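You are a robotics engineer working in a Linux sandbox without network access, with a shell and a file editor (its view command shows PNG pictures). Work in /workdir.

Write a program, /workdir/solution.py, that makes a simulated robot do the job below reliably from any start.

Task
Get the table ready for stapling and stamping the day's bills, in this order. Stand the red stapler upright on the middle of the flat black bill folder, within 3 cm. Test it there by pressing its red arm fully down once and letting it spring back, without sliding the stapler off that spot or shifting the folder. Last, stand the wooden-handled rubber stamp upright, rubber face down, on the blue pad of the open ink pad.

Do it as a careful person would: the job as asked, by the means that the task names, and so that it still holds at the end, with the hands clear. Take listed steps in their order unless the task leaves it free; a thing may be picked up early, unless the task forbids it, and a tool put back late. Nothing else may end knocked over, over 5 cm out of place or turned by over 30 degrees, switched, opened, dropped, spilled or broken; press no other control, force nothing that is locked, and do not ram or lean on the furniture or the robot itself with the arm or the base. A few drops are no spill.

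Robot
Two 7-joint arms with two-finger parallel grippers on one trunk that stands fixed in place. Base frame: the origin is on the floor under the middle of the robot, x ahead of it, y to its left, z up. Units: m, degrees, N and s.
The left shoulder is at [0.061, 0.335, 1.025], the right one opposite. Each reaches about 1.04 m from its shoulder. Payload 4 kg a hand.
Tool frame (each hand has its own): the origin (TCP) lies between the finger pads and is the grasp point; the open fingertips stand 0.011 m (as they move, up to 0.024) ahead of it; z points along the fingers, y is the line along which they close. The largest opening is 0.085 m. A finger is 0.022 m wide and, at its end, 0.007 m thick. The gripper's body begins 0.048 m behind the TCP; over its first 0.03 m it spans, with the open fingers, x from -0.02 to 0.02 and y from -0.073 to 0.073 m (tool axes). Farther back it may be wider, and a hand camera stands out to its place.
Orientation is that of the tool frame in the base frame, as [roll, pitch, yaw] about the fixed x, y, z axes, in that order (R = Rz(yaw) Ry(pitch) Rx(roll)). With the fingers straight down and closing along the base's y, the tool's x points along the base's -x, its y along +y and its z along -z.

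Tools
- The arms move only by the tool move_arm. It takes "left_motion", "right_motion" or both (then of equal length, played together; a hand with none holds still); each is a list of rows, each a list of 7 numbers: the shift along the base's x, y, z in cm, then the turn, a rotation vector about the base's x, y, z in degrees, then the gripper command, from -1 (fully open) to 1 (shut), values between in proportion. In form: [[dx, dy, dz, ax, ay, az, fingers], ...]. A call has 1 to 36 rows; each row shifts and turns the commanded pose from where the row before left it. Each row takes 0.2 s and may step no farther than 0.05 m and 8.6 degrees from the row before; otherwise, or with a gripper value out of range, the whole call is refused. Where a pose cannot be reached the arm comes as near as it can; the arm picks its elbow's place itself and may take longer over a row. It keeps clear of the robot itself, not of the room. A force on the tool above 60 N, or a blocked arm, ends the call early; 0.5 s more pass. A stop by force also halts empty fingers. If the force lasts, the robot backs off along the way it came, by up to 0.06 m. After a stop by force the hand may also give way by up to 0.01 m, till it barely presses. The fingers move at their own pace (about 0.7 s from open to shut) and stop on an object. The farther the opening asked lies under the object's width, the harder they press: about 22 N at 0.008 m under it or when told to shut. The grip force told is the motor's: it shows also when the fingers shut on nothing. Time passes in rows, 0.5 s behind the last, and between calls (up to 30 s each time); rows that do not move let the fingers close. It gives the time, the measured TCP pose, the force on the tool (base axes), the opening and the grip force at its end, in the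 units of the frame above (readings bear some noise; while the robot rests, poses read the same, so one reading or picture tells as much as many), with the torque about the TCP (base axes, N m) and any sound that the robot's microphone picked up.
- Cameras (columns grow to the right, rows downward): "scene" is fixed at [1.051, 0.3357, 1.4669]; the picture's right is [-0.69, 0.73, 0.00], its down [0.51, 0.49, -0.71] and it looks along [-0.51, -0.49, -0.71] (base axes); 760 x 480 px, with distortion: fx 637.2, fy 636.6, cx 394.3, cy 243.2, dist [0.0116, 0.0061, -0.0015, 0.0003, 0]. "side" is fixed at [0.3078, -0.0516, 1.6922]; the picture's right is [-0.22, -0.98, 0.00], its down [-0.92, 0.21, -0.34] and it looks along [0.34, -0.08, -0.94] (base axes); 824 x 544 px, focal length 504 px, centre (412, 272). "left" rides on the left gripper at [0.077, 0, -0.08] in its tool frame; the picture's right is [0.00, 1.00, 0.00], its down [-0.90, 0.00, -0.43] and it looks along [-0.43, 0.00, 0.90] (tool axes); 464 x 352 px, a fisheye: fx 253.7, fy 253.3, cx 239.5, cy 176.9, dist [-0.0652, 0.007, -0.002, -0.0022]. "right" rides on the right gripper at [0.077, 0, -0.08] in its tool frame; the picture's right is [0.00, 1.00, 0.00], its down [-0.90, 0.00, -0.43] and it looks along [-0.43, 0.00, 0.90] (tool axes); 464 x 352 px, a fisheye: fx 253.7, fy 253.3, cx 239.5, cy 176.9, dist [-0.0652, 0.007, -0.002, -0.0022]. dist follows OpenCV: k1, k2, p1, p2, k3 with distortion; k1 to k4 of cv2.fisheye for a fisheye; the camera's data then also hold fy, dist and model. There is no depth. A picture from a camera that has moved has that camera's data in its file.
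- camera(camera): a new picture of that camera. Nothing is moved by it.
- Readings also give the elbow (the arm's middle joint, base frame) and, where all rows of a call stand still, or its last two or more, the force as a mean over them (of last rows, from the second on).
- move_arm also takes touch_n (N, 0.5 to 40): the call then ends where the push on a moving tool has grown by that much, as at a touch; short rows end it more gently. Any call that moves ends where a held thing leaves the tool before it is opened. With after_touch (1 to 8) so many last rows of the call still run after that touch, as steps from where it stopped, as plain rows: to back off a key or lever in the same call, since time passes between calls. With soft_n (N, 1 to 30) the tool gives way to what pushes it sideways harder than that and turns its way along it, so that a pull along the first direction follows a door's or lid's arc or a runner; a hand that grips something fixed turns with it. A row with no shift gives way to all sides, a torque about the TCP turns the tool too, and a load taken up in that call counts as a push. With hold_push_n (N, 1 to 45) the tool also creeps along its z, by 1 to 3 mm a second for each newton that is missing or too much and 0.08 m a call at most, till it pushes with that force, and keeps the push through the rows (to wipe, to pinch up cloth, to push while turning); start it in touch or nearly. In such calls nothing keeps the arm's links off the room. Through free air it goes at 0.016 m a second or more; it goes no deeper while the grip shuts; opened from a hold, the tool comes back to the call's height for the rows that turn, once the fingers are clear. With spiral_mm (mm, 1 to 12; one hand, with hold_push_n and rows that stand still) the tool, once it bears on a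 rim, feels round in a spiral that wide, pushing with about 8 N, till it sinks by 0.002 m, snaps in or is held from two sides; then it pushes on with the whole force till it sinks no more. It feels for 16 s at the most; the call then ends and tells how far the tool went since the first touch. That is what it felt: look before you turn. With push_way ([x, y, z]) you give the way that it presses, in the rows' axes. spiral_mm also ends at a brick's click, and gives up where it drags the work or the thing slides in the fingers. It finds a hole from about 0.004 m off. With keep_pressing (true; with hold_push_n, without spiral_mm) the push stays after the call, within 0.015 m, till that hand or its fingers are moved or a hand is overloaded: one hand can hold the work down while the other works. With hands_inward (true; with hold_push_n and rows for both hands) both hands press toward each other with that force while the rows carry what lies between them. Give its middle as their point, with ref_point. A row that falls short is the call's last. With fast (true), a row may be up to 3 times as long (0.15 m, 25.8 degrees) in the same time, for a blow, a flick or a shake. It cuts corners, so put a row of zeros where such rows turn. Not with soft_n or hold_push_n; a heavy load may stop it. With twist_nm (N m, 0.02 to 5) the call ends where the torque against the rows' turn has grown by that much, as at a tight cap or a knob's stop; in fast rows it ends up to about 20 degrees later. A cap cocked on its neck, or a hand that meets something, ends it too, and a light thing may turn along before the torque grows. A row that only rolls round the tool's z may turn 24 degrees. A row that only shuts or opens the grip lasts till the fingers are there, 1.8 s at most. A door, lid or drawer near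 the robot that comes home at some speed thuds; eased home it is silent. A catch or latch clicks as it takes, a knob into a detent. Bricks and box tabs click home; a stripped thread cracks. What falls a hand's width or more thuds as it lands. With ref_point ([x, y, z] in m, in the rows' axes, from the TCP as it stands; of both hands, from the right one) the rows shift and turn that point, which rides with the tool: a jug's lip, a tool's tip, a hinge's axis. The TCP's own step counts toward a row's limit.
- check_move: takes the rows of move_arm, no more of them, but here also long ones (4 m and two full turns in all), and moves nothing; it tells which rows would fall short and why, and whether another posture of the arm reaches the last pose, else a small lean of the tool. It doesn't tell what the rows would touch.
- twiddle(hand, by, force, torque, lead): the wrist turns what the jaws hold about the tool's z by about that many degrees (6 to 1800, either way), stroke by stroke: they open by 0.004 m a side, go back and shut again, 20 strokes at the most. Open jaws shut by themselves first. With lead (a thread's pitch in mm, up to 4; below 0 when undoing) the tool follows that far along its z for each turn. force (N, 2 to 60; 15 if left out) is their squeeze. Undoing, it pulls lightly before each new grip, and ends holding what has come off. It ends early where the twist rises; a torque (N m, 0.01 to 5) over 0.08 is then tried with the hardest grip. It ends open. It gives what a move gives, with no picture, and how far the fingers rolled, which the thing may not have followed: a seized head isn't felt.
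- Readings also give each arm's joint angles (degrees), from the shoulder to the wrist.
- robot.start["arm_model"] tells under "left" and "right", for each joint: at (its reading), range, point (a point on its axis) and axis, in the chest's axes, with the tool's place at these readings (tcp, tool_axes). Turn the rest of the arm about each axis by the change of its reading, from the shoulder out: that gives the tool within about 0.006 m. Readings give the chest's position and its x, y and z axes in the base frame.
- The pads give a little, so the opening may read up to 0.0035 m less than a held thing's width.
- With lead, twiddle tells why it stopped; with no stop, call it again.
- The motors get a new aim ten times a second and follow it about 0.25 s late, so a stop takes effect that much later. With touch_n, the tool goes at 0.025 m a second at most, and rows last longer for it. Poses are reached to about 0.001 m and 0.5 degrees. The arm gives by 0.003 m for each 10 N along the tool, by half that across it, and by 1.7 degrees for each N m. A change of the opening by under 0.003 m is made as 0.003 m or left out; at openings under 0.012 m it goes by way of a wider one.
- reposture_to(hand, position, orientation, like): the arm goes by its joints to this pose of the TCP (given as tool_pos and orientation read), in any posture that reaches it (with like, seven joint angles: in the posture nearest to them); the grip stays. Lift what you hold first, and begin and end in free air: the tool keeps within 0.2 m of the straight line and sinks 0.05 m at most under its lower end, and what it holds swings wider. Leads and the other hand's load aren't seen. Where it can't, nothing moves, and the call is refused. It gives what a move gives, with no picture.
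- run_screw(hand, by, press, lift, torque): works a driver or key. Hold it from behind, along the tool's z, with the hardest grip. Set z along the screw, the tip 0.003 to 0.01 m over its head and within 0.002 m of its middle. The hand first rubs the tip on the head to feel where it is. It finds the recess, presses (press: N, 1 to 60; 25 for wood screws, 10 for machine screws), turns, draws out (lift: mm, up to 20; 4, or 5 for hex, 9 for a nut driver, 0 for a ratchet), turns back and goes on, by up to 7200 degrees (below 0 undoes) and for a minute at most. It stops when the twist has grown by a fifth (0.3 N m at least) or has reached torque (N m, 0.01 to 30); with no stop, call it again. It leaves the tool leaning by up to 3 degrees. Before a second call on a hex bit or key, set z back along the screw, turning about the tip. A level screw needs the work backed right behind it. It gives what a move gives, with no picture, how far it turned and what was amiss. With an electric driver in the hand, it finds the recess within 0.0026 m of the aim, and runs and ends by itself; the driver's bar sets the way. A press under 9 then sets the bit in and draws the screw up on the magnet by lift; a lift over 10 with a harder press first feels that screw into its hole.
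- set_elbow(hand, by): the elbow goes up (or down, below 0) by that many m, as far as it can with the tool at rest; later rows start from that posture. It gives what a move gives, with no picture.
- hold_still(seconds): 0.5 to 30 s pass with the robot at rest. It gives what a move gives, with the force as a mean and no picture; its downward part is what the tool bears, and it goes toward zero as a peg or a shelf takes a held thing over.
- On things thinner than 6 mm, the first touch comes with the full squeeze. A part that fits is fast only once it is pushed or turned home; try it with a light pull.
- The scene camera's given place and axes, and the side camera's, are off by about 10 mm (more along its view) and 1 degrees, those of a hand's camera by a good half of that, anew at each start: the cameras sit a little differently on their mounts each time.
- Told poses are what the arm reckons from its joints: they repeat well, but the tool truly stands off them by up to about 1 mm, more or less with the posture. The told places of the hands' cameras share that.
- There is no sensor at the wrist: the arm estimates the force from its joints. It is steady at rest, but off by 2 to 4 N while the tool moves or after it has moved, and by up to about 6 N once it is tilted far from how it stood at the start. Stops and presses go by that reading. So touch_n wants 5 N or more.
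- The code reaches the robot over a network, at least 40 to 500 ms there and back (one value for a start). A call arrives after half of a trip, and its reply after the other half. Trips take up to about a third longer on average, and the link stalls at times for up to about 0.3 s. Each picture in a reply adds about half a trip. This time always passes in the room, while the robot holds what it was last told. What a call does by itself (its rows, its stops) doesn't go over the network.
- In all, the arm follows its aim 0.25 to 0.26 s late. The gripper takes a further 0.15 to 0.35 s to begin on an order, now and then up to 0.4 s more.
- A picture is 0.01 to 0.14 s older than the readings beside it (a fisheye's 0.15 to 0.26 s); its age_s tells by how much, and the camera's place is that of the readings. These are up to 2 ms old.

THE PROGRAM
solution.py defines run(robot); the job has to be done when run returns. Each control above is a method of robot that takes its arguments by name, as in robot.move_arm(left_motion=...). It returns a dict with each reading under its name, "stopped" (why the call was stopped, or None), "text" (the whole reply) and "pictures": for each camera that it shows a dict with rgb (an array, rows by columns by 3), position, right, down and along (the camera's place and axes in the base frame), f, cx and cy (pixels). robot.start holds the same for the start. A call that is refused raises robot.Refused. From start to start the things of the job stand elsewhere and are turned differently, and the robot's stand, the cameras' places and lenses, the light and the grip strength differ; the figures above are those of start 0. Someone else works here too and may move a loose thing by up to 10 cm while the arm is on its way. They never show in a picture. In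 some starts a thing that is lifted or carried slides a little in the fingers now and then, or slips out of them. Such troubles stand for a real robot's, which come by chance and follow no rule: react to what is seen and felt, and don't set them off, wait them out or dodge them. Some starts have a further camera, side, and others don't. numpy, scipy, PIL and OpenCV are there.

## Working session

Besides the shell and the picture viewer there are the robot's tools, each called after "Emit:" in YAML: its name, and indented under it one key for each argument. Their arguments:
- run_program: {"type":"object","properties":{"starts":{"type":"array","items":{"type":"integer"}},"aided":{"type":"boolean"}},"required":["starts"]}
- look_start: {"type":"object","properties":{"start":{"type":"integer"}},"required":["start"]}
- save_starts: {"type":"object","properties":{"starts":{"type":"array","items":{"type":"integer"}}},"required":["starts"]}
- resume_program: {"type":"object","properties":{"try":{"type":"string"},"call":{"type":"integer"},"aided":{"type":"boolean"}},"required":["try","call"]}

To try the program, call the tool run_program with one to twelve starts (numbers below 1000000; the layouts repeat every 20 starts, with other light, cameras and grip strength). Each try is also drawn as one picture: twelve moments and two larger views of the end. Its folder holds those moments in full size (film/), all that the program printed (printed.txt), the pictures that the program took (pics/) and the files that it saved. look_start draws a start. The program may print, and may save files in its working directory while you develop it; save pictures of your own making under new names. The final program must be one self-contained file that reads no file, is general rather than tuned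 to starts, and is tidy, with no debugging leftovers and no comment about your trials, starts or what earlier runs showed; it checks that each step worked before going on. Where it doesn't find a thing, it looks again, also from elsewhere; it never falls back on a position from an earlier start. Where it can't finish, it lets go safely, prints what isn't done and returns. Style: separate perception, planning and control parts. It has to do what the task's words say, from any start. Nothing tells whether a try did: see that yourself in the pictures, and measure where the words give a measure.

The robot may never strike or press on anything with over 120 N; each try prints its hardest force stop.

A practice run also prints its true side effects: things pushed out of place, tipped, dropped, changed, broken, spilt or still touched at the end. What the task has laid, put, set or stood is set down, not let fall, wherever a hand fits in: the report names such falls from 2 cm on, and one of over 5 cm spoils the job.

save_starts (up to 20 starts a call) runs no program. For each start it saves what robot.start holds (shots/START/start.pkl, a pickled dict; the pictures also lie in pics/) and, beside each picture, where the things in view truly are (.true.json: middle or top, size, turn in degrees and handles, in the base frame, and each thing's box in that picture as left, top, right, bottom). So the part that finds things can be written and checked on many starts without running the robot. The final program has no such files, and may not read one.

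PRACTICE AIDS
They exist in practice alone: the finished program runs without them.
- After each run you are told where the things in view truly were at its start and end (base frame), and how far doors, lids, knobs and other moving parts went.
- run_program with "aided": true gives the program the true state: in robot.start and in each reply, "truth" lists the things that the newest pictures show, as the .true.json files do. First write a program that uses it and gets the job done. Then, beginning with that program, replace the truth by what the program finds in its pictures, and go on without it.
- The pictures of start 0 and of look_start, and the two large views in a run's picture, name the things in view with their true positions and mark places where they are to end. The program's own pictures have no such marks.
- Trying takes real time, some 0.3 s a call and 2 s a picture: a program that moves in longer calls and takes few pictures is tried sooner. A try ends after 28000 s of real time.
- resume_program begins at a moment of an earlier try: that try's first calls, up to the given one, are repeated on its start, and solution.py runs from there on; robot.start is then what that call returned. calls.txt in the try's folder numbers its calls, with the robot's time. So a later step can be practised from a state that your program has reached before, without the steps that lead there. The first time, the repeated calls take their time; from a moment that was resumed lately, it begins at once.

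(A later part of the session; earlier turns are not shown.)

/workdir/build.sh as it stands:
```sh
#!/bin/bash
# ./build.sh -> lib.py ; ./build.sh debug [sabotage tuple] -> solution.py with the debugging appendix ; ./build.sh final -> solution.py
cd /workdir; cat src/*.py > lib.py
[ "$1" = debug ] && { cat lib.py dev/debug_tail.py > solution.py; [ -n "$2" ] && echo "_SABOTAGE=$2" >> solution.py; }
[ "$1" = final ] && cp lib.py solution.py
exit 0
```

```bash
cd /workdir && cat src/e_control.py src/f_job.py
```

```text
# =============================================================================
# Control
# =============================================================================

GRIP_WIDTHS = {STAPLER: 0.035, STAMP: 0.031}
SIDEWAYS_YIELD = 0.0002     # metres that a pressing hand gives way for each newton


class Setback(Exception):
    """A step did not work; the job may take it up again."""


class Hand:
    """Plays moves on one arm and reads its senses."""

    def __init__(self, robot, side):
        self.robot, self.side = robot, side
        self.arm = Arm(robot.start, side)
        self.reading = robot.start
        self.asked_opening = OPEN

    @property
    def pose(self):
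        pose = shift(*self.reading[f"{self.side}_tool_pos"])
        pose[:3, :3] = Rotation.from_euler("xyz", self.reading[f"{self.side}_orientation"], degrees=True).as_matrix()
        return pose

    @property
    def state(self):
        return State(self.arm, self.pose, np.radians(self.reading[f"{self.side}_joint angles"]))

    @property
    def opening(self):
        return self.reading[f"{self.side}_width"]

    @property
    def force(self):
        return np.array(self.reading.get(f"{self.side}_mean force", self.reading[f"{self.side}_contact_force"]))

    def holds(self, kind):
        return abs(self.opening - GRIP_WIDTHS[kind]) < 0.0065

    def _call(self, control, **arguments):
        try:
            self.reading = control(**arguments)
        except self.robot.Refused as refusal:
            raise Setback(f"a move was refused: {refusal}") from refusal

    def _play(self, steps, **options):
        """Play rows of shifts and turns (radians).  Gives the reason if the robot stopped early."""
        fingers = 1 - 2 * self.asked_opening / OPEN
        rows = [[*map(float, 100 * step[:3]), *map(float, np.degrees(step[3:])), fingers] for step in np.asarray(steps)]
        for first in range(0, len(rows), 36):
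            self._call(self.robot.move_arm, **{f"{self.side}_motion": rows[first:first + 36]}, **options)
            if self.reading["stopped"]:
                return self.reading["stopped"]
        return None

    def _steps(self, path):
        poses = [self.pose, *path]
        return [np.r_[end[:3, 3] - start[:3, 3], rotvec_between(start, end)] for start, end in zip(poses, poses[1:])]

    def follow(self, path):
        """Go along a path and check that the hand got to its end."""
        stopped = self._play(self._steps(path) + [np.zeros(6)])
        if stopped or np.linalg.norm(self.pose[:3, 3] - path[-1][:3, 3]) > 0.012:
            raise Setback(f"the {self.side} hand did not finish a move: {stopped or 'it fell short'}")

    def feel_toward(self, end, stride, force=6.0):
        """Go straight toward a pose until something is touched.  Gives whether something was."""
        last_touch = None
        while self._play(self._steps(path_through([self.pose, end], stride)), touch_n=force):
            if "left the tool" in self.reading["stopped"]:
                raise Setback("the thing slipped out of the fingers")
            # The force reading is noisy in motion, so a touch counts when it repeats at the same place.
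            if last_touch is not None and np.linalg.norm(self.pose[:3, 3] - last_touch) < 0.002:
                return True
            last_touch, stride = self.pose[:3, 3], 0.0015
        return False

    def nudge(self, offset):
        """Shift the commanded pose a little, then rest so that the force reads steady."""
        return self._play([np.r_[offset, 0, 0, 0]] + [np.zeros(6)] * 2)

    def raise_elbow(self):
        """Swing the elbow up, away from the table and the trunk, while the tool rests."""
        self._call(self.robot.set_elbow, hand=self.side, by=0.3)

    def set_opening(self, opening):
        if opening != self.asked_opening:
            self.asked_opening = opening
            self._play([np.zeros(6)])

    def view(self, mount):
        picture = self.robot.camera(camera=self.side)["pictures"][self.side]
        return View(picture, mount, self.pose, self.opening)

    def lower_onto(self, place):
        """Lower the held thing until it stands: at about the tool pose `place`, or sooner if it has slid down."""
        if not (self.feel_toward(shift(z=0.012) @ place, 0.004, force=7.0)
                or self.feel_toward(shift(z=-0.022) @ place, 0.002, force=5.0)):
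            raise Setback("the thing met nothing to stand on")

    def lower_to_rest(self):
        """Lower whatever is still in the fingers until it stands on what lies below."""
        if self.opening > 0.01:
            self.feel_toward(shift(z=TABLE_HEIGHT + 0.03 - self.pose[2, 3]) @ self.pose, 0.003)

    def let_go(self):
        if self.asked_opening < SNUG_OPENING:
            self.set_opening(APPROACH_OPENING)
        self.follow(path_through([self.pose, backed(self.pose)], 0.015))
        self.set_opening(OPEN)

    def press_stapler(self, stapler, touch):
        """Push the stapler's arm down till it bottoms out, then let it up.

        `touch` is the tool pose at which the fingers should meet the arm.  The hand follows the arm's
        arc and yields sideways, so that nothing slides.  Gives the share of the stroke that was made.
        """
        lever = STAPLER_PRESS_SPOT - STAPLER_HINGE
        arc = stapler[:3, :3] @ (apply(turn("y", STAPLER_STROKE), lever) - lever)
        stroke, stride = -arc[2], 0.003
        if self.feel_toward(shift(z=0.004) @ touch, 0.01):
            raise Setback("the fingers met something above the stapler")
        self.nudge(np.zeros(3))
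        idle_force, ordered, push = self.force, np.zeros(3), np.zeros(3)
        depths = [touch[2, 3] - self.pose[2, 3]] * 3
        while depths[-1] < stroke + 0.008 and push[2] < 53 and len(depths) < 40:
            sideways = (depths[-1] - depths[-2]) * arc[:2] / stroke + np.clip(SIDEWAYS_YIELD * push[:2], -0.0015, 0.0015)
            step = np.r_[sideways * (depths[-1] > -0.002), -stride]
            stopped = self.nudge(step)
            ordered, push = ordered + step, self.force - idle_force
            depths.append(touch[2, 3] - self.pose[2, 3])
            if stopped or (depths[-1] > 0.6 * stroke and depths[-1] - depths[-3] < 0.25 * stride):
                break
        self._play([np.r_[-ordered / 10, 0, 0, 0]] * 10)
        self.follow(path_through([self.pose, backed(touch)], 0.015))
        return depths[-1] / stroke

    def draw_along(self, touch, offsets):
        """Bear lightly on a thing near the tool pose `touch`, and draw the fingertips along some offsets."""
        if not self.feel_toward(shift(z=-0.008) @ touch, 0.004) or self.pose[2, 3] > touch[2, 3] + 0.008:
            raise Setback("the fingertips did not meet the thing where it was seen")
        start = shift(z=-0.003) @ self.pose
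        self.follow([shift(*offset) @ start for offset in offsets])
        self.follow(path_through([self.pose, backed(self.pose)], 0.015))


# =============================================================================
# The job
# =============================================================================

OVERVIEW_POINTS = ((0.6, 0.0), (0.65, -0.08), (0.45, -0.05), (0.8, 0.0), (0.6, 0.2), (0.55, -0.2))


class Job:
    """Runs the steps in order, checks each, and takes a step up again after a setback."""

    def __init__(self, robot):
        self.robot = robot
        self.scene = Scene()
        self.planner = Planner(self.scene)
        self.hands = [Hand(robot, side) for side in ("left", "right")]      # the working hand comes first
        self.parked = set()
        self.load = None            # the kind in the working hand, with its pose in the tool frame
        self.disturbed = set()      # kinds that may have tipped over
        self.set_by_hand = set()    # kinds that were set down, not dropped, when last let go

    @property
    def hand(self):
        return self.hands[0]

    # ---- moving about ----

    def go(self, move, purpose):
        if move is None:
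            raise Setback(f"there is no clear way {purpose}")
        self.hand.follow(move.path)

    def work_with(self, side):
        """Make a hand the working one and move the other out of its way."""
        self.hands.sort(key=lambda hand: hand.side != side)
        idle = self.hands[1]
        if idle.side not in self.parked and not self.park(idle):
            raise Setback(f"the {idle.side} hand can't get out of the way")
        self.parked = {idle.side}

    def park(self, hand):
        """Move a hand up and aside, with its elbow raised if need be.  Gives whether there was a way."""
        move = self.planner.park(hand.state)
        if move is None:
            hand.raise_elbow()
            move = self.planner.park(hand.state)
        if move is not None:
            hand.follow(move.path)
        return move is not None

    # ---- looking ----

    def look(self):
        view = self.hand.view(self.scene.mounts[self.hand.side])
        return self.scene.update(view, self.hand.side, tipped=self.disturbed)

    def study(self, kind, sides=1):
        """Look at a thing from above, from one side or from two, and search the table if it isn't there."""
        headings, misses = [], 0
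        while misses < 4 and len(headings) < 7:
            if kind not in self.scene.things or misses == 2:
                self.search_table([kind])
            distance = 0.18 if headings and not misses and kind is not FOLDER else 0.24
            move = self.planner.viewpoint(self.hand.state, self.scene.things[kind].pose[:3, 3], distance, headings[-2:])
            self.go(move, f"to look at the {kind.name}")
            headings.append(heading(self.hand.pose))
            if not self.look()[kind]:
                misses += 1
            elif sides == 1 or self.scene.seen_from_two_sides(self.scene.things[kind], self.hand.side):
                return
        raise Setback(f"the {kind.name} is not clearly seen")

    def search_table(self, kinds, views=()):
        """Find things anew, with the fixed cameras and with the working hand high over the table."""
        views, headings = [*views, *self.fixed_views()], []
        for x, y in OVERVIEW_POINTS:
            move = self.planner.overview(self.hand.state, np.array([x, y, TABLE_HEIGHT]), headings[-1:])
            if move is None:
                continue
            self.hand.follow(move.path)
            headings.append(heading(self.hand.pose))
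            views.append(self.hand.view(self.scene.mounts[self.hand.side]))
            if len(headings) > 1:
                self.scene.survey(views, kinds, tipped=bool(self.disturbed))
                kinds = [kind for kind in kinds if kind not in self.scene.things]
                if not any(kind in JOB_KINDS for kind in kinds):
                    return
        raise Setback("the " + " and the ".join(kind.name for kind in kinds if kind in JOB_KINDS) + " can't be found")

    def fixed_views(self):
        names = [name for name in self.robot.start["pictures"] if name not in self.scene.mounts]
        return [View(self.robot.camera(camera=name)["pictures"][name]) for name in names]

    def survey_table(self):
        """Lift both hands above everything and find all things."""
        for hand in self.hands:
            hand.follow(path_through([hand.pose, raised(hand.pose, SAFE_HEIGHT)]))
        views = [hand.view(self.scene.mounts[hand.side]) for hand in self.hands]
        self.work_with(self.hand.side)
        self.search_table((TREE, DISPENSER) + JOB_KINDS, views)

    # ---- picking and placing ----

    def plan_transfer(self, kind, base):
        """A grip that brings the thing onto its base, or else to a spot from where it can be taken anew."""
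        states = [hand.state for hand in self.hands]
        for goals, grips in product((self.planner.goals, self.waypoints), (ROOMY_GRIPS, SNUG_GRIPS)):
            grip, approach = self.planner.transfer(states, kind, grips[kind], goals(kind, base))
            if grip is not None:
                return grip, approach
        raise Setback(f"no hand can reach the {kind.name}")

    def waypoints(self, kind, base):
        place = (self.scene.things[kind].pose[:3, 3] + self.scene.things[base].pose[:3, 3]) / 2
        return self.planner.spare_spots(kind, place - [0.1, 0, 0])

    def hover(self, approach, kind):
        """Make a move toward a thing and look at it.  Gives whether it is still where it was."""
        planned = self.scene.things[kind].pose
        self.go(approach, f"to the {kind.name}")
        gone = self.look()[kind] is False
        found = self.scene.things[kind].pose
        return not gone and apart(planned, found) < 0.012 and swing(planned, found) < 8

    def point_at_stapler(self, plan):
        """Hover over the stapler with shut fingers, as `plan` has it.  Gives the tool pose at which they will touch it."""
        if plan(self.hand.state)[0] is None and plan(self.hands[1].state)[0] is not None:
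            self.work_with(self.hands[1].side)
            self.study(STAPLER, sides=2)
        planned = self.scene.things[STAPLER].pose
        approach, touch = plan(self.hand.state)
        if not self.hover(approach, STAPLER):
            raise Setback("the stapler is not where it was seen")
        self.hand.set_opening(0.0)
        return self.scene.things[STAPLER].pose @ np.linalg.inv(planned) @ touch

    def roll_stapler_up(self):
        """Roll a stapler that lies on its side back onto its base."""
        self.study(STAPLER, sides=2)
        if self.scene.things[STAPLER].lying:
            touch = self.point_at_stapler(self.planner.roll_up)
            self.hand.draw_along(touch, rolling_arc(self.scene.things[STAPLER].pose))
            self.hand.set_opening(OPEN)
            self.study(STAPLER)
        if self.scene.things[STAPLER].lying:
            raise Setback("the stapler still lies on its side")

    def hover_over(self, kind, base):
        """Bring the best hand over a thing, following it if it gets moved.  Gives the grip."""
        studied = set()
        for _ in range(7):
            if kind is STAPLER and self.scene.things[kind].lying:
                self.roll_stapler_up()
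            grip, approach = self.plan_transfer(kind, base)
            side = approach.end.arm.side
            self.work_with(side)
            if side not in studied:
                studied.add(side)
                self.study(base)
            elif self.scene.seen_from_two_sides(self.scene.things[kind], side) and self.hover(approach, kind):
                return grip
            self.study(kind, sides=2)
        raise Setback(f"the {kind.name} does not stay where it was seen")

    def pick_up(self, kind, base):
        grip = self.hover_over(kind, base)
        hand, thing = self.hand, self.scene.things[kind]
        target = thing.pose @ grip.reach
        hand.set_opening(grip.opening)
        hand.follow(path_through([hand.pose, backed(target)]))
        self.disturbed.add(kind)
        if hand.feel_toward(target, 0.005):
            raise Setback(f"the fingers met something on the way to the {kind.name}")
        between_fingers = settle([hand.view(self.scene.mounts[hand.side])], thing, reaches=(0.006, 0.003, 0.002))
        if between_fingers.fit < 0.35 or apart(between_fingers.pose, thing.pose) > 0.006:
            raise Setback(f"the {kind.name} is not between the fingers")
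        hand.set_opening(0.0)
        if not hand.holds(kind):
            raise Setback(f"the grip on the {kind.name} is {1000 * hand.opening:.0f} mm wide")
        self.load = kind, np.linalg.inv(grip.hold)
        self.set_by_hand.discard(kind)
        self.go(self.planner.lift(hand.state, *self.load), f"to lift the {kind.name}")

    def check_load(self):
        """See how the held thing sits in the fingers now.  Gives what the picture tells of the other things."""
        (kind, held), hand = self.load, self.hand
        if not hand.holds(kind):
            raise Setback(f"the {kind.name} slipped out of the fingers")
        view = hand.view(self.scene.mounts[hand.side])
        thing = self.scene.things[kind] = self.scene.find_in_hand(view, kind, hand.pose @ held)
        self.load = kind, np.linalg.inv(hand.pose) @ thing.pose
        return self.scene.update(view, hand.side, held=kind)

    def bring_to(self, kind, base):
        """Carry the held thing over its base, following the base if it gets moved, and set it down."""
        self.check_load()
        for _ in range(5):
            carry, goal = self.planner.best_carry(self.hand.state, *self.load, self.planner.goals(kind, base))
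            if carry is None:
                return self.set_aside(self.waypoints(kind, base))
            on_base = np.linalg.inv(self.scene.things[base].pose) @ goal
            self.hand.follow(carry.path)
            if self.check_load()[base] is False:
                raise Setback(f"the {base.name} is not under the {kind.name}")
            goal, thing = self.scene.things[base].pose @ on_base, self.scene.things[kind]
            if apart(thing.pose, goal) < 0.008 and swing(thing.pose, goal) < 6:
                return self.set_down(goal)
        raise Setback(f"the {kind.name} does not stay over the {base.name}")

    def set_down(self, goal):
        (kind, held), hand = self.load, self.hand
        place = goal @ np.linalg.inv(held)
        hand.follow(path_through([hand.pose, raised(place, hand.pose[2, 3])], 0.006, 2.0))
        hand.lower_onto(place)
        self.scene.things[kind], self.load = Thing(kind, goal), None
        self.set_by_hand.add(kind)
        hand.let_go()

    def set_aside(self, spots):
        carry, goal = self.planner.best_carry(self.hand.state, *self.load, spots)
        self.go(carry, "to put the thing aside")
        self.check_load()
        self.set_down(goal)

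    def recover(self):
        """After a setback: put down what is held, open the hand and lift it clear."""
        hand = self.hand
        self.attempt(hand.raise_elbow)
        if self.load is not None and hand.holds(self.load[0]):
            self.attempt(lambda: self.set_aside(self.planner.spare_spots(self.load[0], hand.pose[:3, 3])))
        if self.load is not None:
            hand.lower_to_rest()
            (kind, held), self.load = self.load, None
            pose = hand.pose @ held
            level = self.scene.level_under(kind, pose[:3, 3])
            self.scene.things[kind] = Thing(kind, shift(*pose[:2, 3], level) @ turn("z", heading(pose)))
        if hand.pose[2, 3] < TABLE_HEIGHT + 0.12:
            hand.let_go()
        hand.set_opening(OPEN)

    # ---- the steps ----

    def stands_on(self, kind, base):
        """Whether the thing was last seen upright and well placed on its base."""
        thing, under = self.scene.things[kind], self.scene.things[base]
        if not thing.upright:
            return False
        if kind is STAPLER:
            return apart(thing.pose, under.pose) < 0.018
        foot = apply(np.linalg.inv(under.pose), thing.boxes()[0].corners())
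        return bool((np.abs(foot[:, :2]) < [0.048, 0.029]).all())

    def confirm(self, kind, base):
        """Look whether the thing stands on its base."""
        verdicts = self.look()
        for wanted in (base, kind):
            if not verdicts[wanted]:
                self.study(wanted)
        return self.stands_on(kind, base)

    def stand(self, kind, base):
        """Pick a thing up and stand it on its base, unless it has been set there already."""
        missing = [wanted for wanted in (kind, base) if wanted not in self.scene.things]
        if missing:
            self.work_with(self.hand.side)
            self.search_table(missing)
        if kind in self.set_by_hand and self.confirm(kind, base):
            return
        if kind in self.disturbed:
            self.look()
            self.study(kind, sides=2)
        self.pick_up(kind, base)
        self.bring_to(kind, base)
        if not self.confirm(kind, base):
            raise Setback(f"the {kind.name} does not stand well on the {base.name} yet")

    def place_stapler(self):
        self.stand(STAPLER, FOLDER)

    def test_stapler(self):
        self.stand(STAPLER, FOLDER)
        touch = self.point_at_stapler(self.planner.press)
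        if not self.stands_on(STAPLER, FOLDER):
            raise Setback("the stapler has left the middle of the folder")
        share = self.hand.press_stapler(self.scene.things[STAPLER].pose, touch)
        self.hand.set_opening(OPEN)
        if not 0.75 < share < 1.45:
            self.study(STAPLER, sides=2)
            raise Setback(f"the fingers went down by {share:.0%} of the stapler's stroke")

    def place_stamp(self):
        self.stand(STAMP, PAD)

    def withdraw(self):
        if not self.park(self.hand):
            self.hand.follow(path_through([self.hand.pose, shift(z=0.05) @ self.hand.pose]))

    def persist(self, step, tries=7):
        """Try a step until it works, backing off safely after each failure."""
        for _ in range(tries):
            if self.attempt(step):
                return True
            self.attempt(self.recover)
        return False

    @staticmethod
    def attempt(step):
        try:
            step()
            return True
        except (Setback, ArithmeticError, LookupError, ValueError, cv2.error) as setback:
            print(f"Setback: {setback}.")
            return False

    def run(self):
        steps = [("finding the things", self.survey_table),
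                 ("standing the stapler on the folder", self.place_stapler),
                 ("testing the stapler", self.test_stapler),
                 ("checking the stapler's place after the test", self.place_stapler),
                 ("standing the stamp on the ink pad", self.place_stamp),
                 ("checking that the stapler still stands in its place", self.place_stapler)]
        while steps and self.persist(steps[0][1]):
            steps.pop(0)
        self.persist(self.withdraw, tries=2)
        print("Not done: " + "; ".join(name for name, _ in steps) + "." if steps else "The job is done.")


def run(robot):
    Job(robot).run()
```

```bash
cd /workdir && export OMP_NUM_THREADS=1 OPENBLAS_NUM_THREADS=1 && ./build.sh && (timeout 500 python3 dev/test_plan.py 0 10 > /tmp/p0.txt 2>&1 & timeout 500 python3 dev/test_plan.py 10 20 > /tmp/p1.txt 2>&1; wait); cat /tmp/p0.txt /tmp/p1.txt | cut -c1-220; ./build.sh debug; cat dev/debug_tail.py | head -120
```

```text
0:
    transfer(1.1) left park(0.6) viewpoint(0.2)[9] viewpoint(0.3)[8] viewpoint(0.4)[24] transfer(0.6)[8] az-90 lean40 hd-90 c0.48 slack0.048 best_carry(0.1)[16] zmax0.000 az-86 lean40 hd-86 slack0.240 press(0.1)[7] az0 l
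    transfer(0.6) right park(0.1) viewpoint(0.2)[18] viewpoint(0.1)[4] viewpoint(0.5)[18] transfer(0.7)[18] az-51 lean40 hd-51 c0.80 slack0.063 best_carry(0.1)[18] zmax0.000 az33 lean40 hd33 slack0.050 park(0.2)
1:
    transfer(1.2) left park(0.2) viewpoint(0.1)[12] viewpoint(0.1)[8] viewpoint(0.1)[16] transfer(1.2)[7] az-45 lean10 hd-45 c0.12 slack0.106 best_carry(1.3)[30] zmax0.000 az-41 lean10 hd-41 slack0.075 press(0.1)[3] az0 
    transfer(0.7) left park(0.0) viewpoint(0.1)[11] viewpoint(0.1)[7] viewpoint(0.1)[20] transfer(0.9)[12] az-47 lean50 hd133 c0.75 slack0.218 best_carry(0.1)[13] zmax0.000 az9 lean50 hd-171 slack0.056 park(0.5)
2:
    transfer(1.1) left park(0.0) viewpoint(0.2)[8] viewpoint(0.1)[8] viewpoint(0.2)[16] transfer(1.0)[3] az0 lean0 hd-90 c0.00 slack0.091 best_carry(0.1)[15] zmax0.000 az0 lean0 hd-86 slack0.211 press(0.1)[3] az0 lean0 h
    transfer(0.7) left park(0.0) viewpoint(0.1)[10] viewpoint(0.1)[4] viewpoint(0.2)[24] transfer(1.7)[22] az-78 lean30 hd-78 c0.65 slack0.049 best_carry(0.1)[14] zmax0.000 az-15 lean30 hd-15 slack0.057 park(0.0)
3:
    transfer(1.2) left park(0.0) viewpoint(0.2)[9] viewpoint(0.2)[7] viewpoint(0.2)[16] transfer(1.3)[3] az0 lean0 hd-90 c0.00 slack0.138 best_carry(0.1)[13] zmax0.000 az0 lean0 hd-104 slack0.178 press(0.1)[3] az0 lean0 
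    transfer(0.5) left park(0.0) viewpoint(0.2)[9] viewpoint(0.2)[4] viewpoint(0.2)[20] transfer(1.6)[6] az-33 lean30 hd147 c0.45 slack0.083 best_carry(0.1)[9] zmax0.000 az-14 lean30 hd166 slack0.090 park(1.4)
4:
    transfer(1.3) left park(0.3) viewpoint(0.2)[10] viewpoint(0.2)[8] viewpoint(0.2)[16] transfer(1.1)[3] az0 lean0 hd-90 c0.00 slack0.135 best_carry(0.1)[15] zmax0.000 az0 lean0 hd-86 slack0.242 press(0.1)[3] az0 lean0 
    transfer(0.7) left park(0.0) viewpoint(0.2)[10] viewpoint(0.2)[5] viewpoint(0.2)[16] transfer(1.1)[44] az-50 lean20 hd130 c0.30 slack0.113 best_carry(0.1)[8] zmax0.000 az-61 lean20 hd119 slack0.070 park(0.1)
5:
    transfer(1.4) left park(0.0) viewpoint(0.3)[10] viewpoint(0.3)[8] viewpoint(0.3)[16] transfer(1.3)[3] az0 lean0 hd-90 c0.00 slack0.114 best_carry(0.1)[15] zmax0.000 az0 lean0 hd-86 slack0.229 press(0.1)[3] az0 lean0 
    transfer(4.2) left park(0.0) viewpoint(0.2)[12] viewpoint(0.2)[7] viewpoint(0.2)[16] transfer(18.0)[38] az-113 lean20 hd67 c0.30 slack0.075 best_carry(2.6)[20] zmax0.000 az-22 lean20 hd158 slack0.071 park(0.0)
6:
    transfer(7.1) left park(0.3) viewpoint(0.2)[14] viewpoint(0.5)[10] viewpoint(0.3)[16] transfer(3.4)[10] az-45 lean20 hd-45 c0.24 slack0.166 best_carry(2.5)[30] zmax0.070 az-40 lean20 hd-40 slack0.074 press(0.1)[3] az
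    transfer(1.2) left park(0.0) viewpoint(0.2)[12] viewpoint(0.2)[7] viewpoint(0.2)[16] transfer(2.4)[36] az5 lean40 hd-175 c0.60 slack0.197 best_carry(1.3)[28] zmax0.000 az-45 lean40 hd135 slack0.058 park(2.4)
7:
    transfer(3.0) left park(0.2) viewpoint(0.3)[8] viewpoint(0.3)[8] viewpoint(0.3)[16] transfer(2.0)[3] az0 lean0 hd-90 c0.00 slack0.163 best_carry(0.9)[30] zmax0.000 az0 lean0 hd-86 slack0.268 press(0.1)[3] az0 lean0 h
    transfer(0.8) right park(0.0) viewpoint(0.2)[19] viewpoint(0.2)[8] viewpoint(0.2)[16] transfer(0.8)[40] az137 lean10 hd-43 c0.15 slack0.206 best_carry(0.1)[18] zmax0.000 az-148 lean10 hd32 slack0.093 park(0.1)
8:
    transfer(1.5) left park(0.0) viewpoint(0.3)[7] viewpoint(0.2)[8] viewpoint(0.3)[16] transfer(1.6)[3] az0 lean0 hd-90 c0.00 slack0.093 best_carry(0.1)[15] zmax0.000 az0 lean0 hd-86 slack0.212 press(0.1)[3] az0 lean0 h
    transfer(0.6) left park(0.0) viewpoint(0.1)[10] viewpoint(0.1)[8] viewpoint(0.1)[20] transfer(1.0)[22] az-66 lean50 hd-66 c0.95 slack0.088 best_carry(0.1)[14] zmax0.000 az-83 lean50 hd-83 slack0.058 park(0.0)
9:
    transfer(1.0) left park(0.0) viewpoint(0.1)[12] viewpoint(0.1)[10] viewpoint(0.4)[16] transfer(0.8)[4] az-90 lean10 hd-90 c0.12 slack0.132 best_carry(0.1)[20] zmax0.000 az-97 lean10 hd-97 slack0.163 press(0.0)[3] az0
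    transfer(0.4) left park(0.0) viewpoint(0.1)[12] viewpoint(0.1)[6] viewpoint(0.2)[20] transfer(0.4)[10] az-34 lean40 hd146 c0.60 slack0.212 best_carry(0.1)[13] zmax0.000 az-32 lean40 hd148 slack0.071 park(1.0)
10:
    transfer(0.9) left park(0.2) viewpoint(0.2)[9] viewpoint(0.2)[8] viewpoint(0.2)[16] transfer(1.0)[3] az0 lean0 hd-90 c0.00 slack0.118 best_carry(0.1)[15] zmax0.000 az0 lean0 hd-86 slack0.231 press(0.1)[3] az0 lean0 h
    transfer(0.4) left park(0.0) viewpoint(0.1)[11] viewpoint(0.1)[4] viewpoint(0.2)[18] transfer(0.6)[10] az-36 lean30 hd144 c0.45 slack0.093 best_carry(0.1)[9] zmax0.000 az-0 lean30 hd180 slack0.060 park(1.2)
11:
    transfer(4.1) left park(0.3) viewpoint(0.4)[8] viewpoint(0.3)[8] viewpoint(0.4)[16] transfer(3.6)[4] az-90 lean10 hd-90 c0.12 slack0.089 best_carry(2.5)[44] zmax0.000 az-86 lean10 hd-86 slack0.228 press(0.1)[3] az0 l
    transfer(0.7) left park(0.0) viewpoint(0.2)[10] viewpoint(0.2)[5] viewpoint(0.2)[16] transfer(0.8)[38] az-71 lean40 hd109 c0.60 slack0.247 best_carry(0.1)[14] zmax0.000 az-23 lean40 hd157 slack0.076 park(0.0)
12:
    transfer(1.2) left park(0.0) viewpoint(0.3)[9] viewpoint(0.2)[8] viewpoint(0.3)[16] transfer(1.6)[3] az0 lean0 hd-90 c0.00 slack0.107 best_carry(0.2)[15] zmax0.000 az0 lean0 hd-86 slack0.223 press(0.1)[3] az0 lean0 h
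    transfer(11.8) right park(0.1) viewpoint(0.5)[19] viewpoint(0.2)[7] viewpoint(0.9)[16] transfer(0.8)[11] az12 lean10 hd12 c0.15 slack0.082 best_carry(0.1)[14] zmax0.000 az-49 lean10 hd-49 slack0.072 park(0.1)
13:
    transfer(0.9) left park(0.3) viewpoint(0.2)[8] viewpoint(0.2)[8] viewpoint(0.6)[16] transfer(1.3)[3] az0 lean0 hd-90 c0.00 slack0.125 best_carry(0.1)[15] zmax0.000 az0 lean0 hd-86 slack0.246 press(0.1)[3] az0 lean0 h
    transfer(12.3) left park(0.0) viewpoint(0.2)[11] viewpoint(0.2)[4] viewpoint(0.2)[16] transfer(0.9)[19] az-42 lean30 hd138 c0.45 slack0.197 best_carry(0.1)[8] zmax0.000 az-75 lean30 hd105 slack0.053 park(0.1)
14:
    transfer(1.2) left park(0.5) viewpoint(0.3)[10] viewpoint(0.2)[6] viewpoint(0.2)[20] transfer(0.5)[6] az-80 lean40 hd-80 c1.28 slack0.030 best_carry(0.1)[15] zmax0.000 az-86 lean40 hd-86 slack0.217 press(0.1)[7] az0 
    transfer(0.5) left park(0.0) viewpoint(0.1)[9] viewpoint(0.1)[5] viewpoint(1.1)[26] transfer(0.6)[10] az-16 lean50 hd164 c0.75 slack0.112 best_carry(0.1)[9] zmax0.000 az-29 lean50 hd151 slack0.033 park(0.1)
15:
    transfer(35.2) left park(0.1) viewpoint(1.7)[58] viewpoint(0.1)[8] viewpoint(0.1)[16] transfer(0.5)[9] az0 lean0 hd90 c0.00 slack0.133 best_carry(0.0)[15] zmax0.000 az0 lean0 hd94 slack0.257 press(0.0)[3] az0 lean0 h
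    transfer(0.2) left park(0.0) viewpoint(0.1)[11] viewpoint(0.0)[7] viewpoint(0.1)[24] transfer(0.2)[6] az0 lean50 hd0 c0.95 slack0.104 best_carry(0.0)[20] zmax0.000 az-90 lean50 hd-90 slack0.056 park(0.0)
16:
    transfer(1.3) left park(0.3) viewpoint(0.3)[9] viewpoint(0.2)[7] viewpoint(0.6)[16] transfer(1.2)[5] az-90 lean20 hd-90 c0.24 slack0.074 best_carry(0.1)[15] zmax0.000 az-86 lean20 hd-86 slack0.242 press(0.1)[4] az0 l
    transfer(0.6) left park(0.0) viewpoint(0.2)[10] viewpoint(0.2)[5] viewpoint(0.2)[24] transfer(1.5)[6] az-21 lean40 hd159 c0.60 slack0.096 best_carry(0.1)[6] zmax0.000 az-15 lean40 hd165 slack0.050 park(1.4)
17:
    transfer(1.9) left park(0.3) viewpoint(0.3)[9] viewpoint(0.3)[8] viewpoint(0.3)[16] transfer(1.7)[4] az-90 lean10 hd-90 c0.12 slack0.182 best_carry(0.1)[15] zmax0.000 az-86 lean10 hd-86 slack0.300 press(0.1)[3] az0 l
    transfer(1.0) left park(0.0) viewpoint(0.2)[11] viewpoint(0.2)[5] viewpoint(0.3)[16] transfer(1.0)[4] az4 lean20 hd-176 c0.30 slack0.129 best_carry(0.1)[10] zmax0.000 az-27 lean20 hd153 slack0.063 park(1.0)
18:
    transfer(0.8) left park(0.0) viewpoint(0.2)[7] viewpoint(0.2)[8] viewpoint(0.4)[16] transfer(0.7)[4] az-90 lean10 hd-90 c0.12 slack0.105 best_carry(0.1)[16] zmax0.000 az-86 lean10 hd-86 slack0.245 press(0.1)[3] az0 l
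    transfer(5.4) left park(0.0) viewpoint(0.1)[10] viewpoint(0.1)[5] viewpoint(0.1)[19] transfer(4.4)[29] az-30 lean50 hd150 c0.75 slack0.261 best_carry(0.0)[10] zmax0.000 az-73 lean50 hd107 slack0.057 park(0.0)
19:
    transfer(0.8) left park(0.0) viewpoint(0.1)[10] viewpoint(0.1)[8] viewpoint(0.1)[16] transfer(0.7)[3] az0 lean0 hd-90 c0.00 slack0.126 best_carry(0.1)[15] zmax0.000 az0 lean0 hd-86 slack0.211 press(0.0)[3] az0 lean0 
    transfer(1.5) right park(0.0) viewpoint(0.1)[15] viewpoint(0.1)[6] viewpoint(0.3)[16] transfer(0.5)[2] az0 lean0 hd82 c0.00 slack0.086 best_carry(0.1)[15] zmax0.000 az0 lean0 hd152 slack0.101 park(0.1)


# ---------------------------------------------------------------- debugging appendix
import pickle as _pk, time as _tm, traceback as _tb
_NAME={STAPLER:'stapler',FOLDER:'bill folder',STAMP:'rubber stamp',PAD:'ink pad_top',TREE:'small potted tree',DISPENSER:'napkin dispenser'}
_TRUTH={}
import builtins as _bi
_OUT=[]
def print(*a):
    t=' '.join(map(str,a)); _OUT.append(t)
    if not t.startswith(('>',' ')): _bi.print(t[:1500])
    elif _ECHO: _bi.print(t)
_ECHO=False
def _note_truth(r):
    t=r.get('truth') if isinstance(r,dict) else None
    if t:
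        for x in (t['things'] if isinstance(t,dict) else t): _TRUTH[x['name']+('_top' if 'top' in x else '')]=x
def _err(th):
    t=_TRUTH.get(_NAME[th.kind]); s=f"{th.kind.name}@({th.pose[0,3]:.3f},{th.pose[1,3]:.3f},{th.pose[2,3]:.3f}) h{heading(th.pose):.0f} tilt{np.degrees(np.arccos(np.clip(th.pose[2,2],-1,1))):.0f} fit{th.fit:.2f} sh{th.shown:.2f} m{th.match:.2f}"
    if t:
        c=np.array(t.get('centre',t.get('top'))); zc={STAPLER:.016,STAMP:.039,FOLDER:.006,PAD:.014}.get(th.kind,0); d=(apply(th.pose,[0,0,zc])-c)*1e3
        s+=f" ERR({d[0]:.0f},{d[1]:.0f},{d[2] if zc else 0:.0f})/{wrap(heading(th.pose)-t['yaw']-180*(th.kind is STAPLER),th.kind.period if th.kind is not DISPENSER else 90):.0f} ttilt{t.get('tilt')}"
    return s
class _Rec:
    def __init__(s,robot): s.r=robot; s.start=robot.start; s.Refused=robot.Refused; s.log=[('start',{},robot.start)]; _note_truth(robot.start)
    def __getattr__(s,name):
        def call(**kw):
            r=getattr(s.r,name)(**kw); s.log.append((name,kw,dict(r))); _note_truth(r); n=len(s.log)-1
            if name=='camera': print(f"  #{n} camera {kw['camera']}")
            else:
                h='left' if 'left_motion' in kw or kw.get('hand')=='left' else 'right'; o={k:v for k,v in kw.items() if 'motion' not in k}
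                print(f"  #{n} t{r['t']:.1f} {name} {h} n{len(kw.get(h+'_motion',()))} {o or ''} pos{np.round(r[h+'_tool_pos'],4).tolist()} rpy{np.round(r[h+'_orientation']).tolist()} F{np.round(r.get(h+'_mean force',r[h+'_contact_force']),1).tolist()} w{r[h+'_width']:.4f} g{r[h+'_grasp_force']:.0f} {r['stopped'] or ''} {r.get('sound') or ''}")
            return r
        return call
def _trace(cls,name,after=None):
    f=getattr(cls,name)
    def g(self,*a,**k):
        if after is None: print(f"> {name} {[getattr(x,'name',None) or (x if isinstance(x,(str,float)) else '') for x in a]}")
        t=_tm.process_time(); r=f(self,*a,**k)
        if after: after(self,a,r,_tm.process_time()-t)
        return r
    setattr(cls,name,g)
for _n,_f in list(vars(Job).items()):
    if callable(_f) and not _n.startswith('_') and _n not in('attempt','holds','go','look','persist','run','stands_on','fixed_views'): _trace(Job,_n)
_trace(Scene,'update',lambda s,a,r,t:print(f"    update {t:.1f}s mount{np.round(np.r_[s.mounts[a[1]][:3]*1e3,np.degrees(s.mounts[a[1]][3:])],1).tolist()}"+''.join('\n      '+('GONE '+k.name if v is False else _err(s.things[k])) for k,v in r.items() if v is not None)))
_trace(Scene,'survey',lambda s,a,r,t:print(f"    survey {t:.1f}s"+''.join('\n      '+(_err(s.things[k]) if k in s.things else k.name+' NONE') for k in a[1])))
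_trace(Scene,'find_in_hand',lambda s,a,r,t:print(f"    in hand {t:.1f}s {_err(r)} moved{np.round((r.pose[:3,3]-a[2][:3,3])*1e3,1).tolist()} turned{np.round(np.degrees(rotvec_between(a[2],r.pose)),1).tolist()}"))
_trace(Hand,'press_stapler',lambda s,a,r,t:print(f'    PRESS share {r:.2f}'))
for _n in('overview','transfer','viewpoint','park','best_carry','press'): _trace(Planner,_n,lambda s,a,r,t,n=_n:(t>1.5 or not (r[0] if isinstance(r,tuple) else r)) and print(f"    plan {n} {t:.1f}s {'ok' if (r[0] if isinstance(r,tuple) else r) else 'NONE'}"))
_run=run
def run(robot):
    rec=_Rec(robot)
    try: _run(rec)
    except Exception: print(_tb.format_exc())
    finally:
        if not _ECHO:
            for _,_,r in rec.log:
                r['pictures']={c:{**p,'rgb':None} for c,p in (r.get('pictures') or {}).items()}
            _pk.dump(rec.log,open('log.pkl','wb')); open('debug.txt','w').write('\n'.join(_OUT)+'\n')


_SABOTAGE=()
_done=set()
_bring=Job.bring_to
def _bring_to(self,kind,base):
    if kind.name in _SABOTAGE and kind not in _done:
        _done.add(kind); h=self.hand; rng=np.random.default_rng(int(self.robot.start['left_tool_pos'][0]*1e4)+int(self.robot.start['pictures']['scene']['f']*100))
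        carry,goal=self.planner.best_carry(h.state,*self.load,self.planner.goals(kind,base))
        h.follow(carry.path[:max(1,int(len(carry.path)*rng.uniform(.1,.9)))])
        T=h.pose@self.load[1]; first=rng.choice([-1,1])
        for ang in[s*a for a in((72,65,58,50,35) if kind is STAPLER else (50,35)) for s in(first,-first)]+[0]:
            end=turned_about(h.pose,spin(T[:3,0]*np.radians(ang)),h.pose[:3,3]); end=shift(z=-.005)@end
            m=self.planner.rehearse(h.state,path_through([h.pose,end]),hand_balls(.06),.003,without=(kind,))
            if m: break
        p0=h.pose; print(f'SABOTAGE {kind.name} {ang}'); h.follow(m.path); h.set_opening(.06); h.follow(path_through([h.pose,shift(z=.05)@h.pose,shift(z=.05)@p0])); h.set_opening(0.0)
        raise Setback('sabotage')
    return _bring(self,kind,base)
Job.bring_to=_bring_to
```

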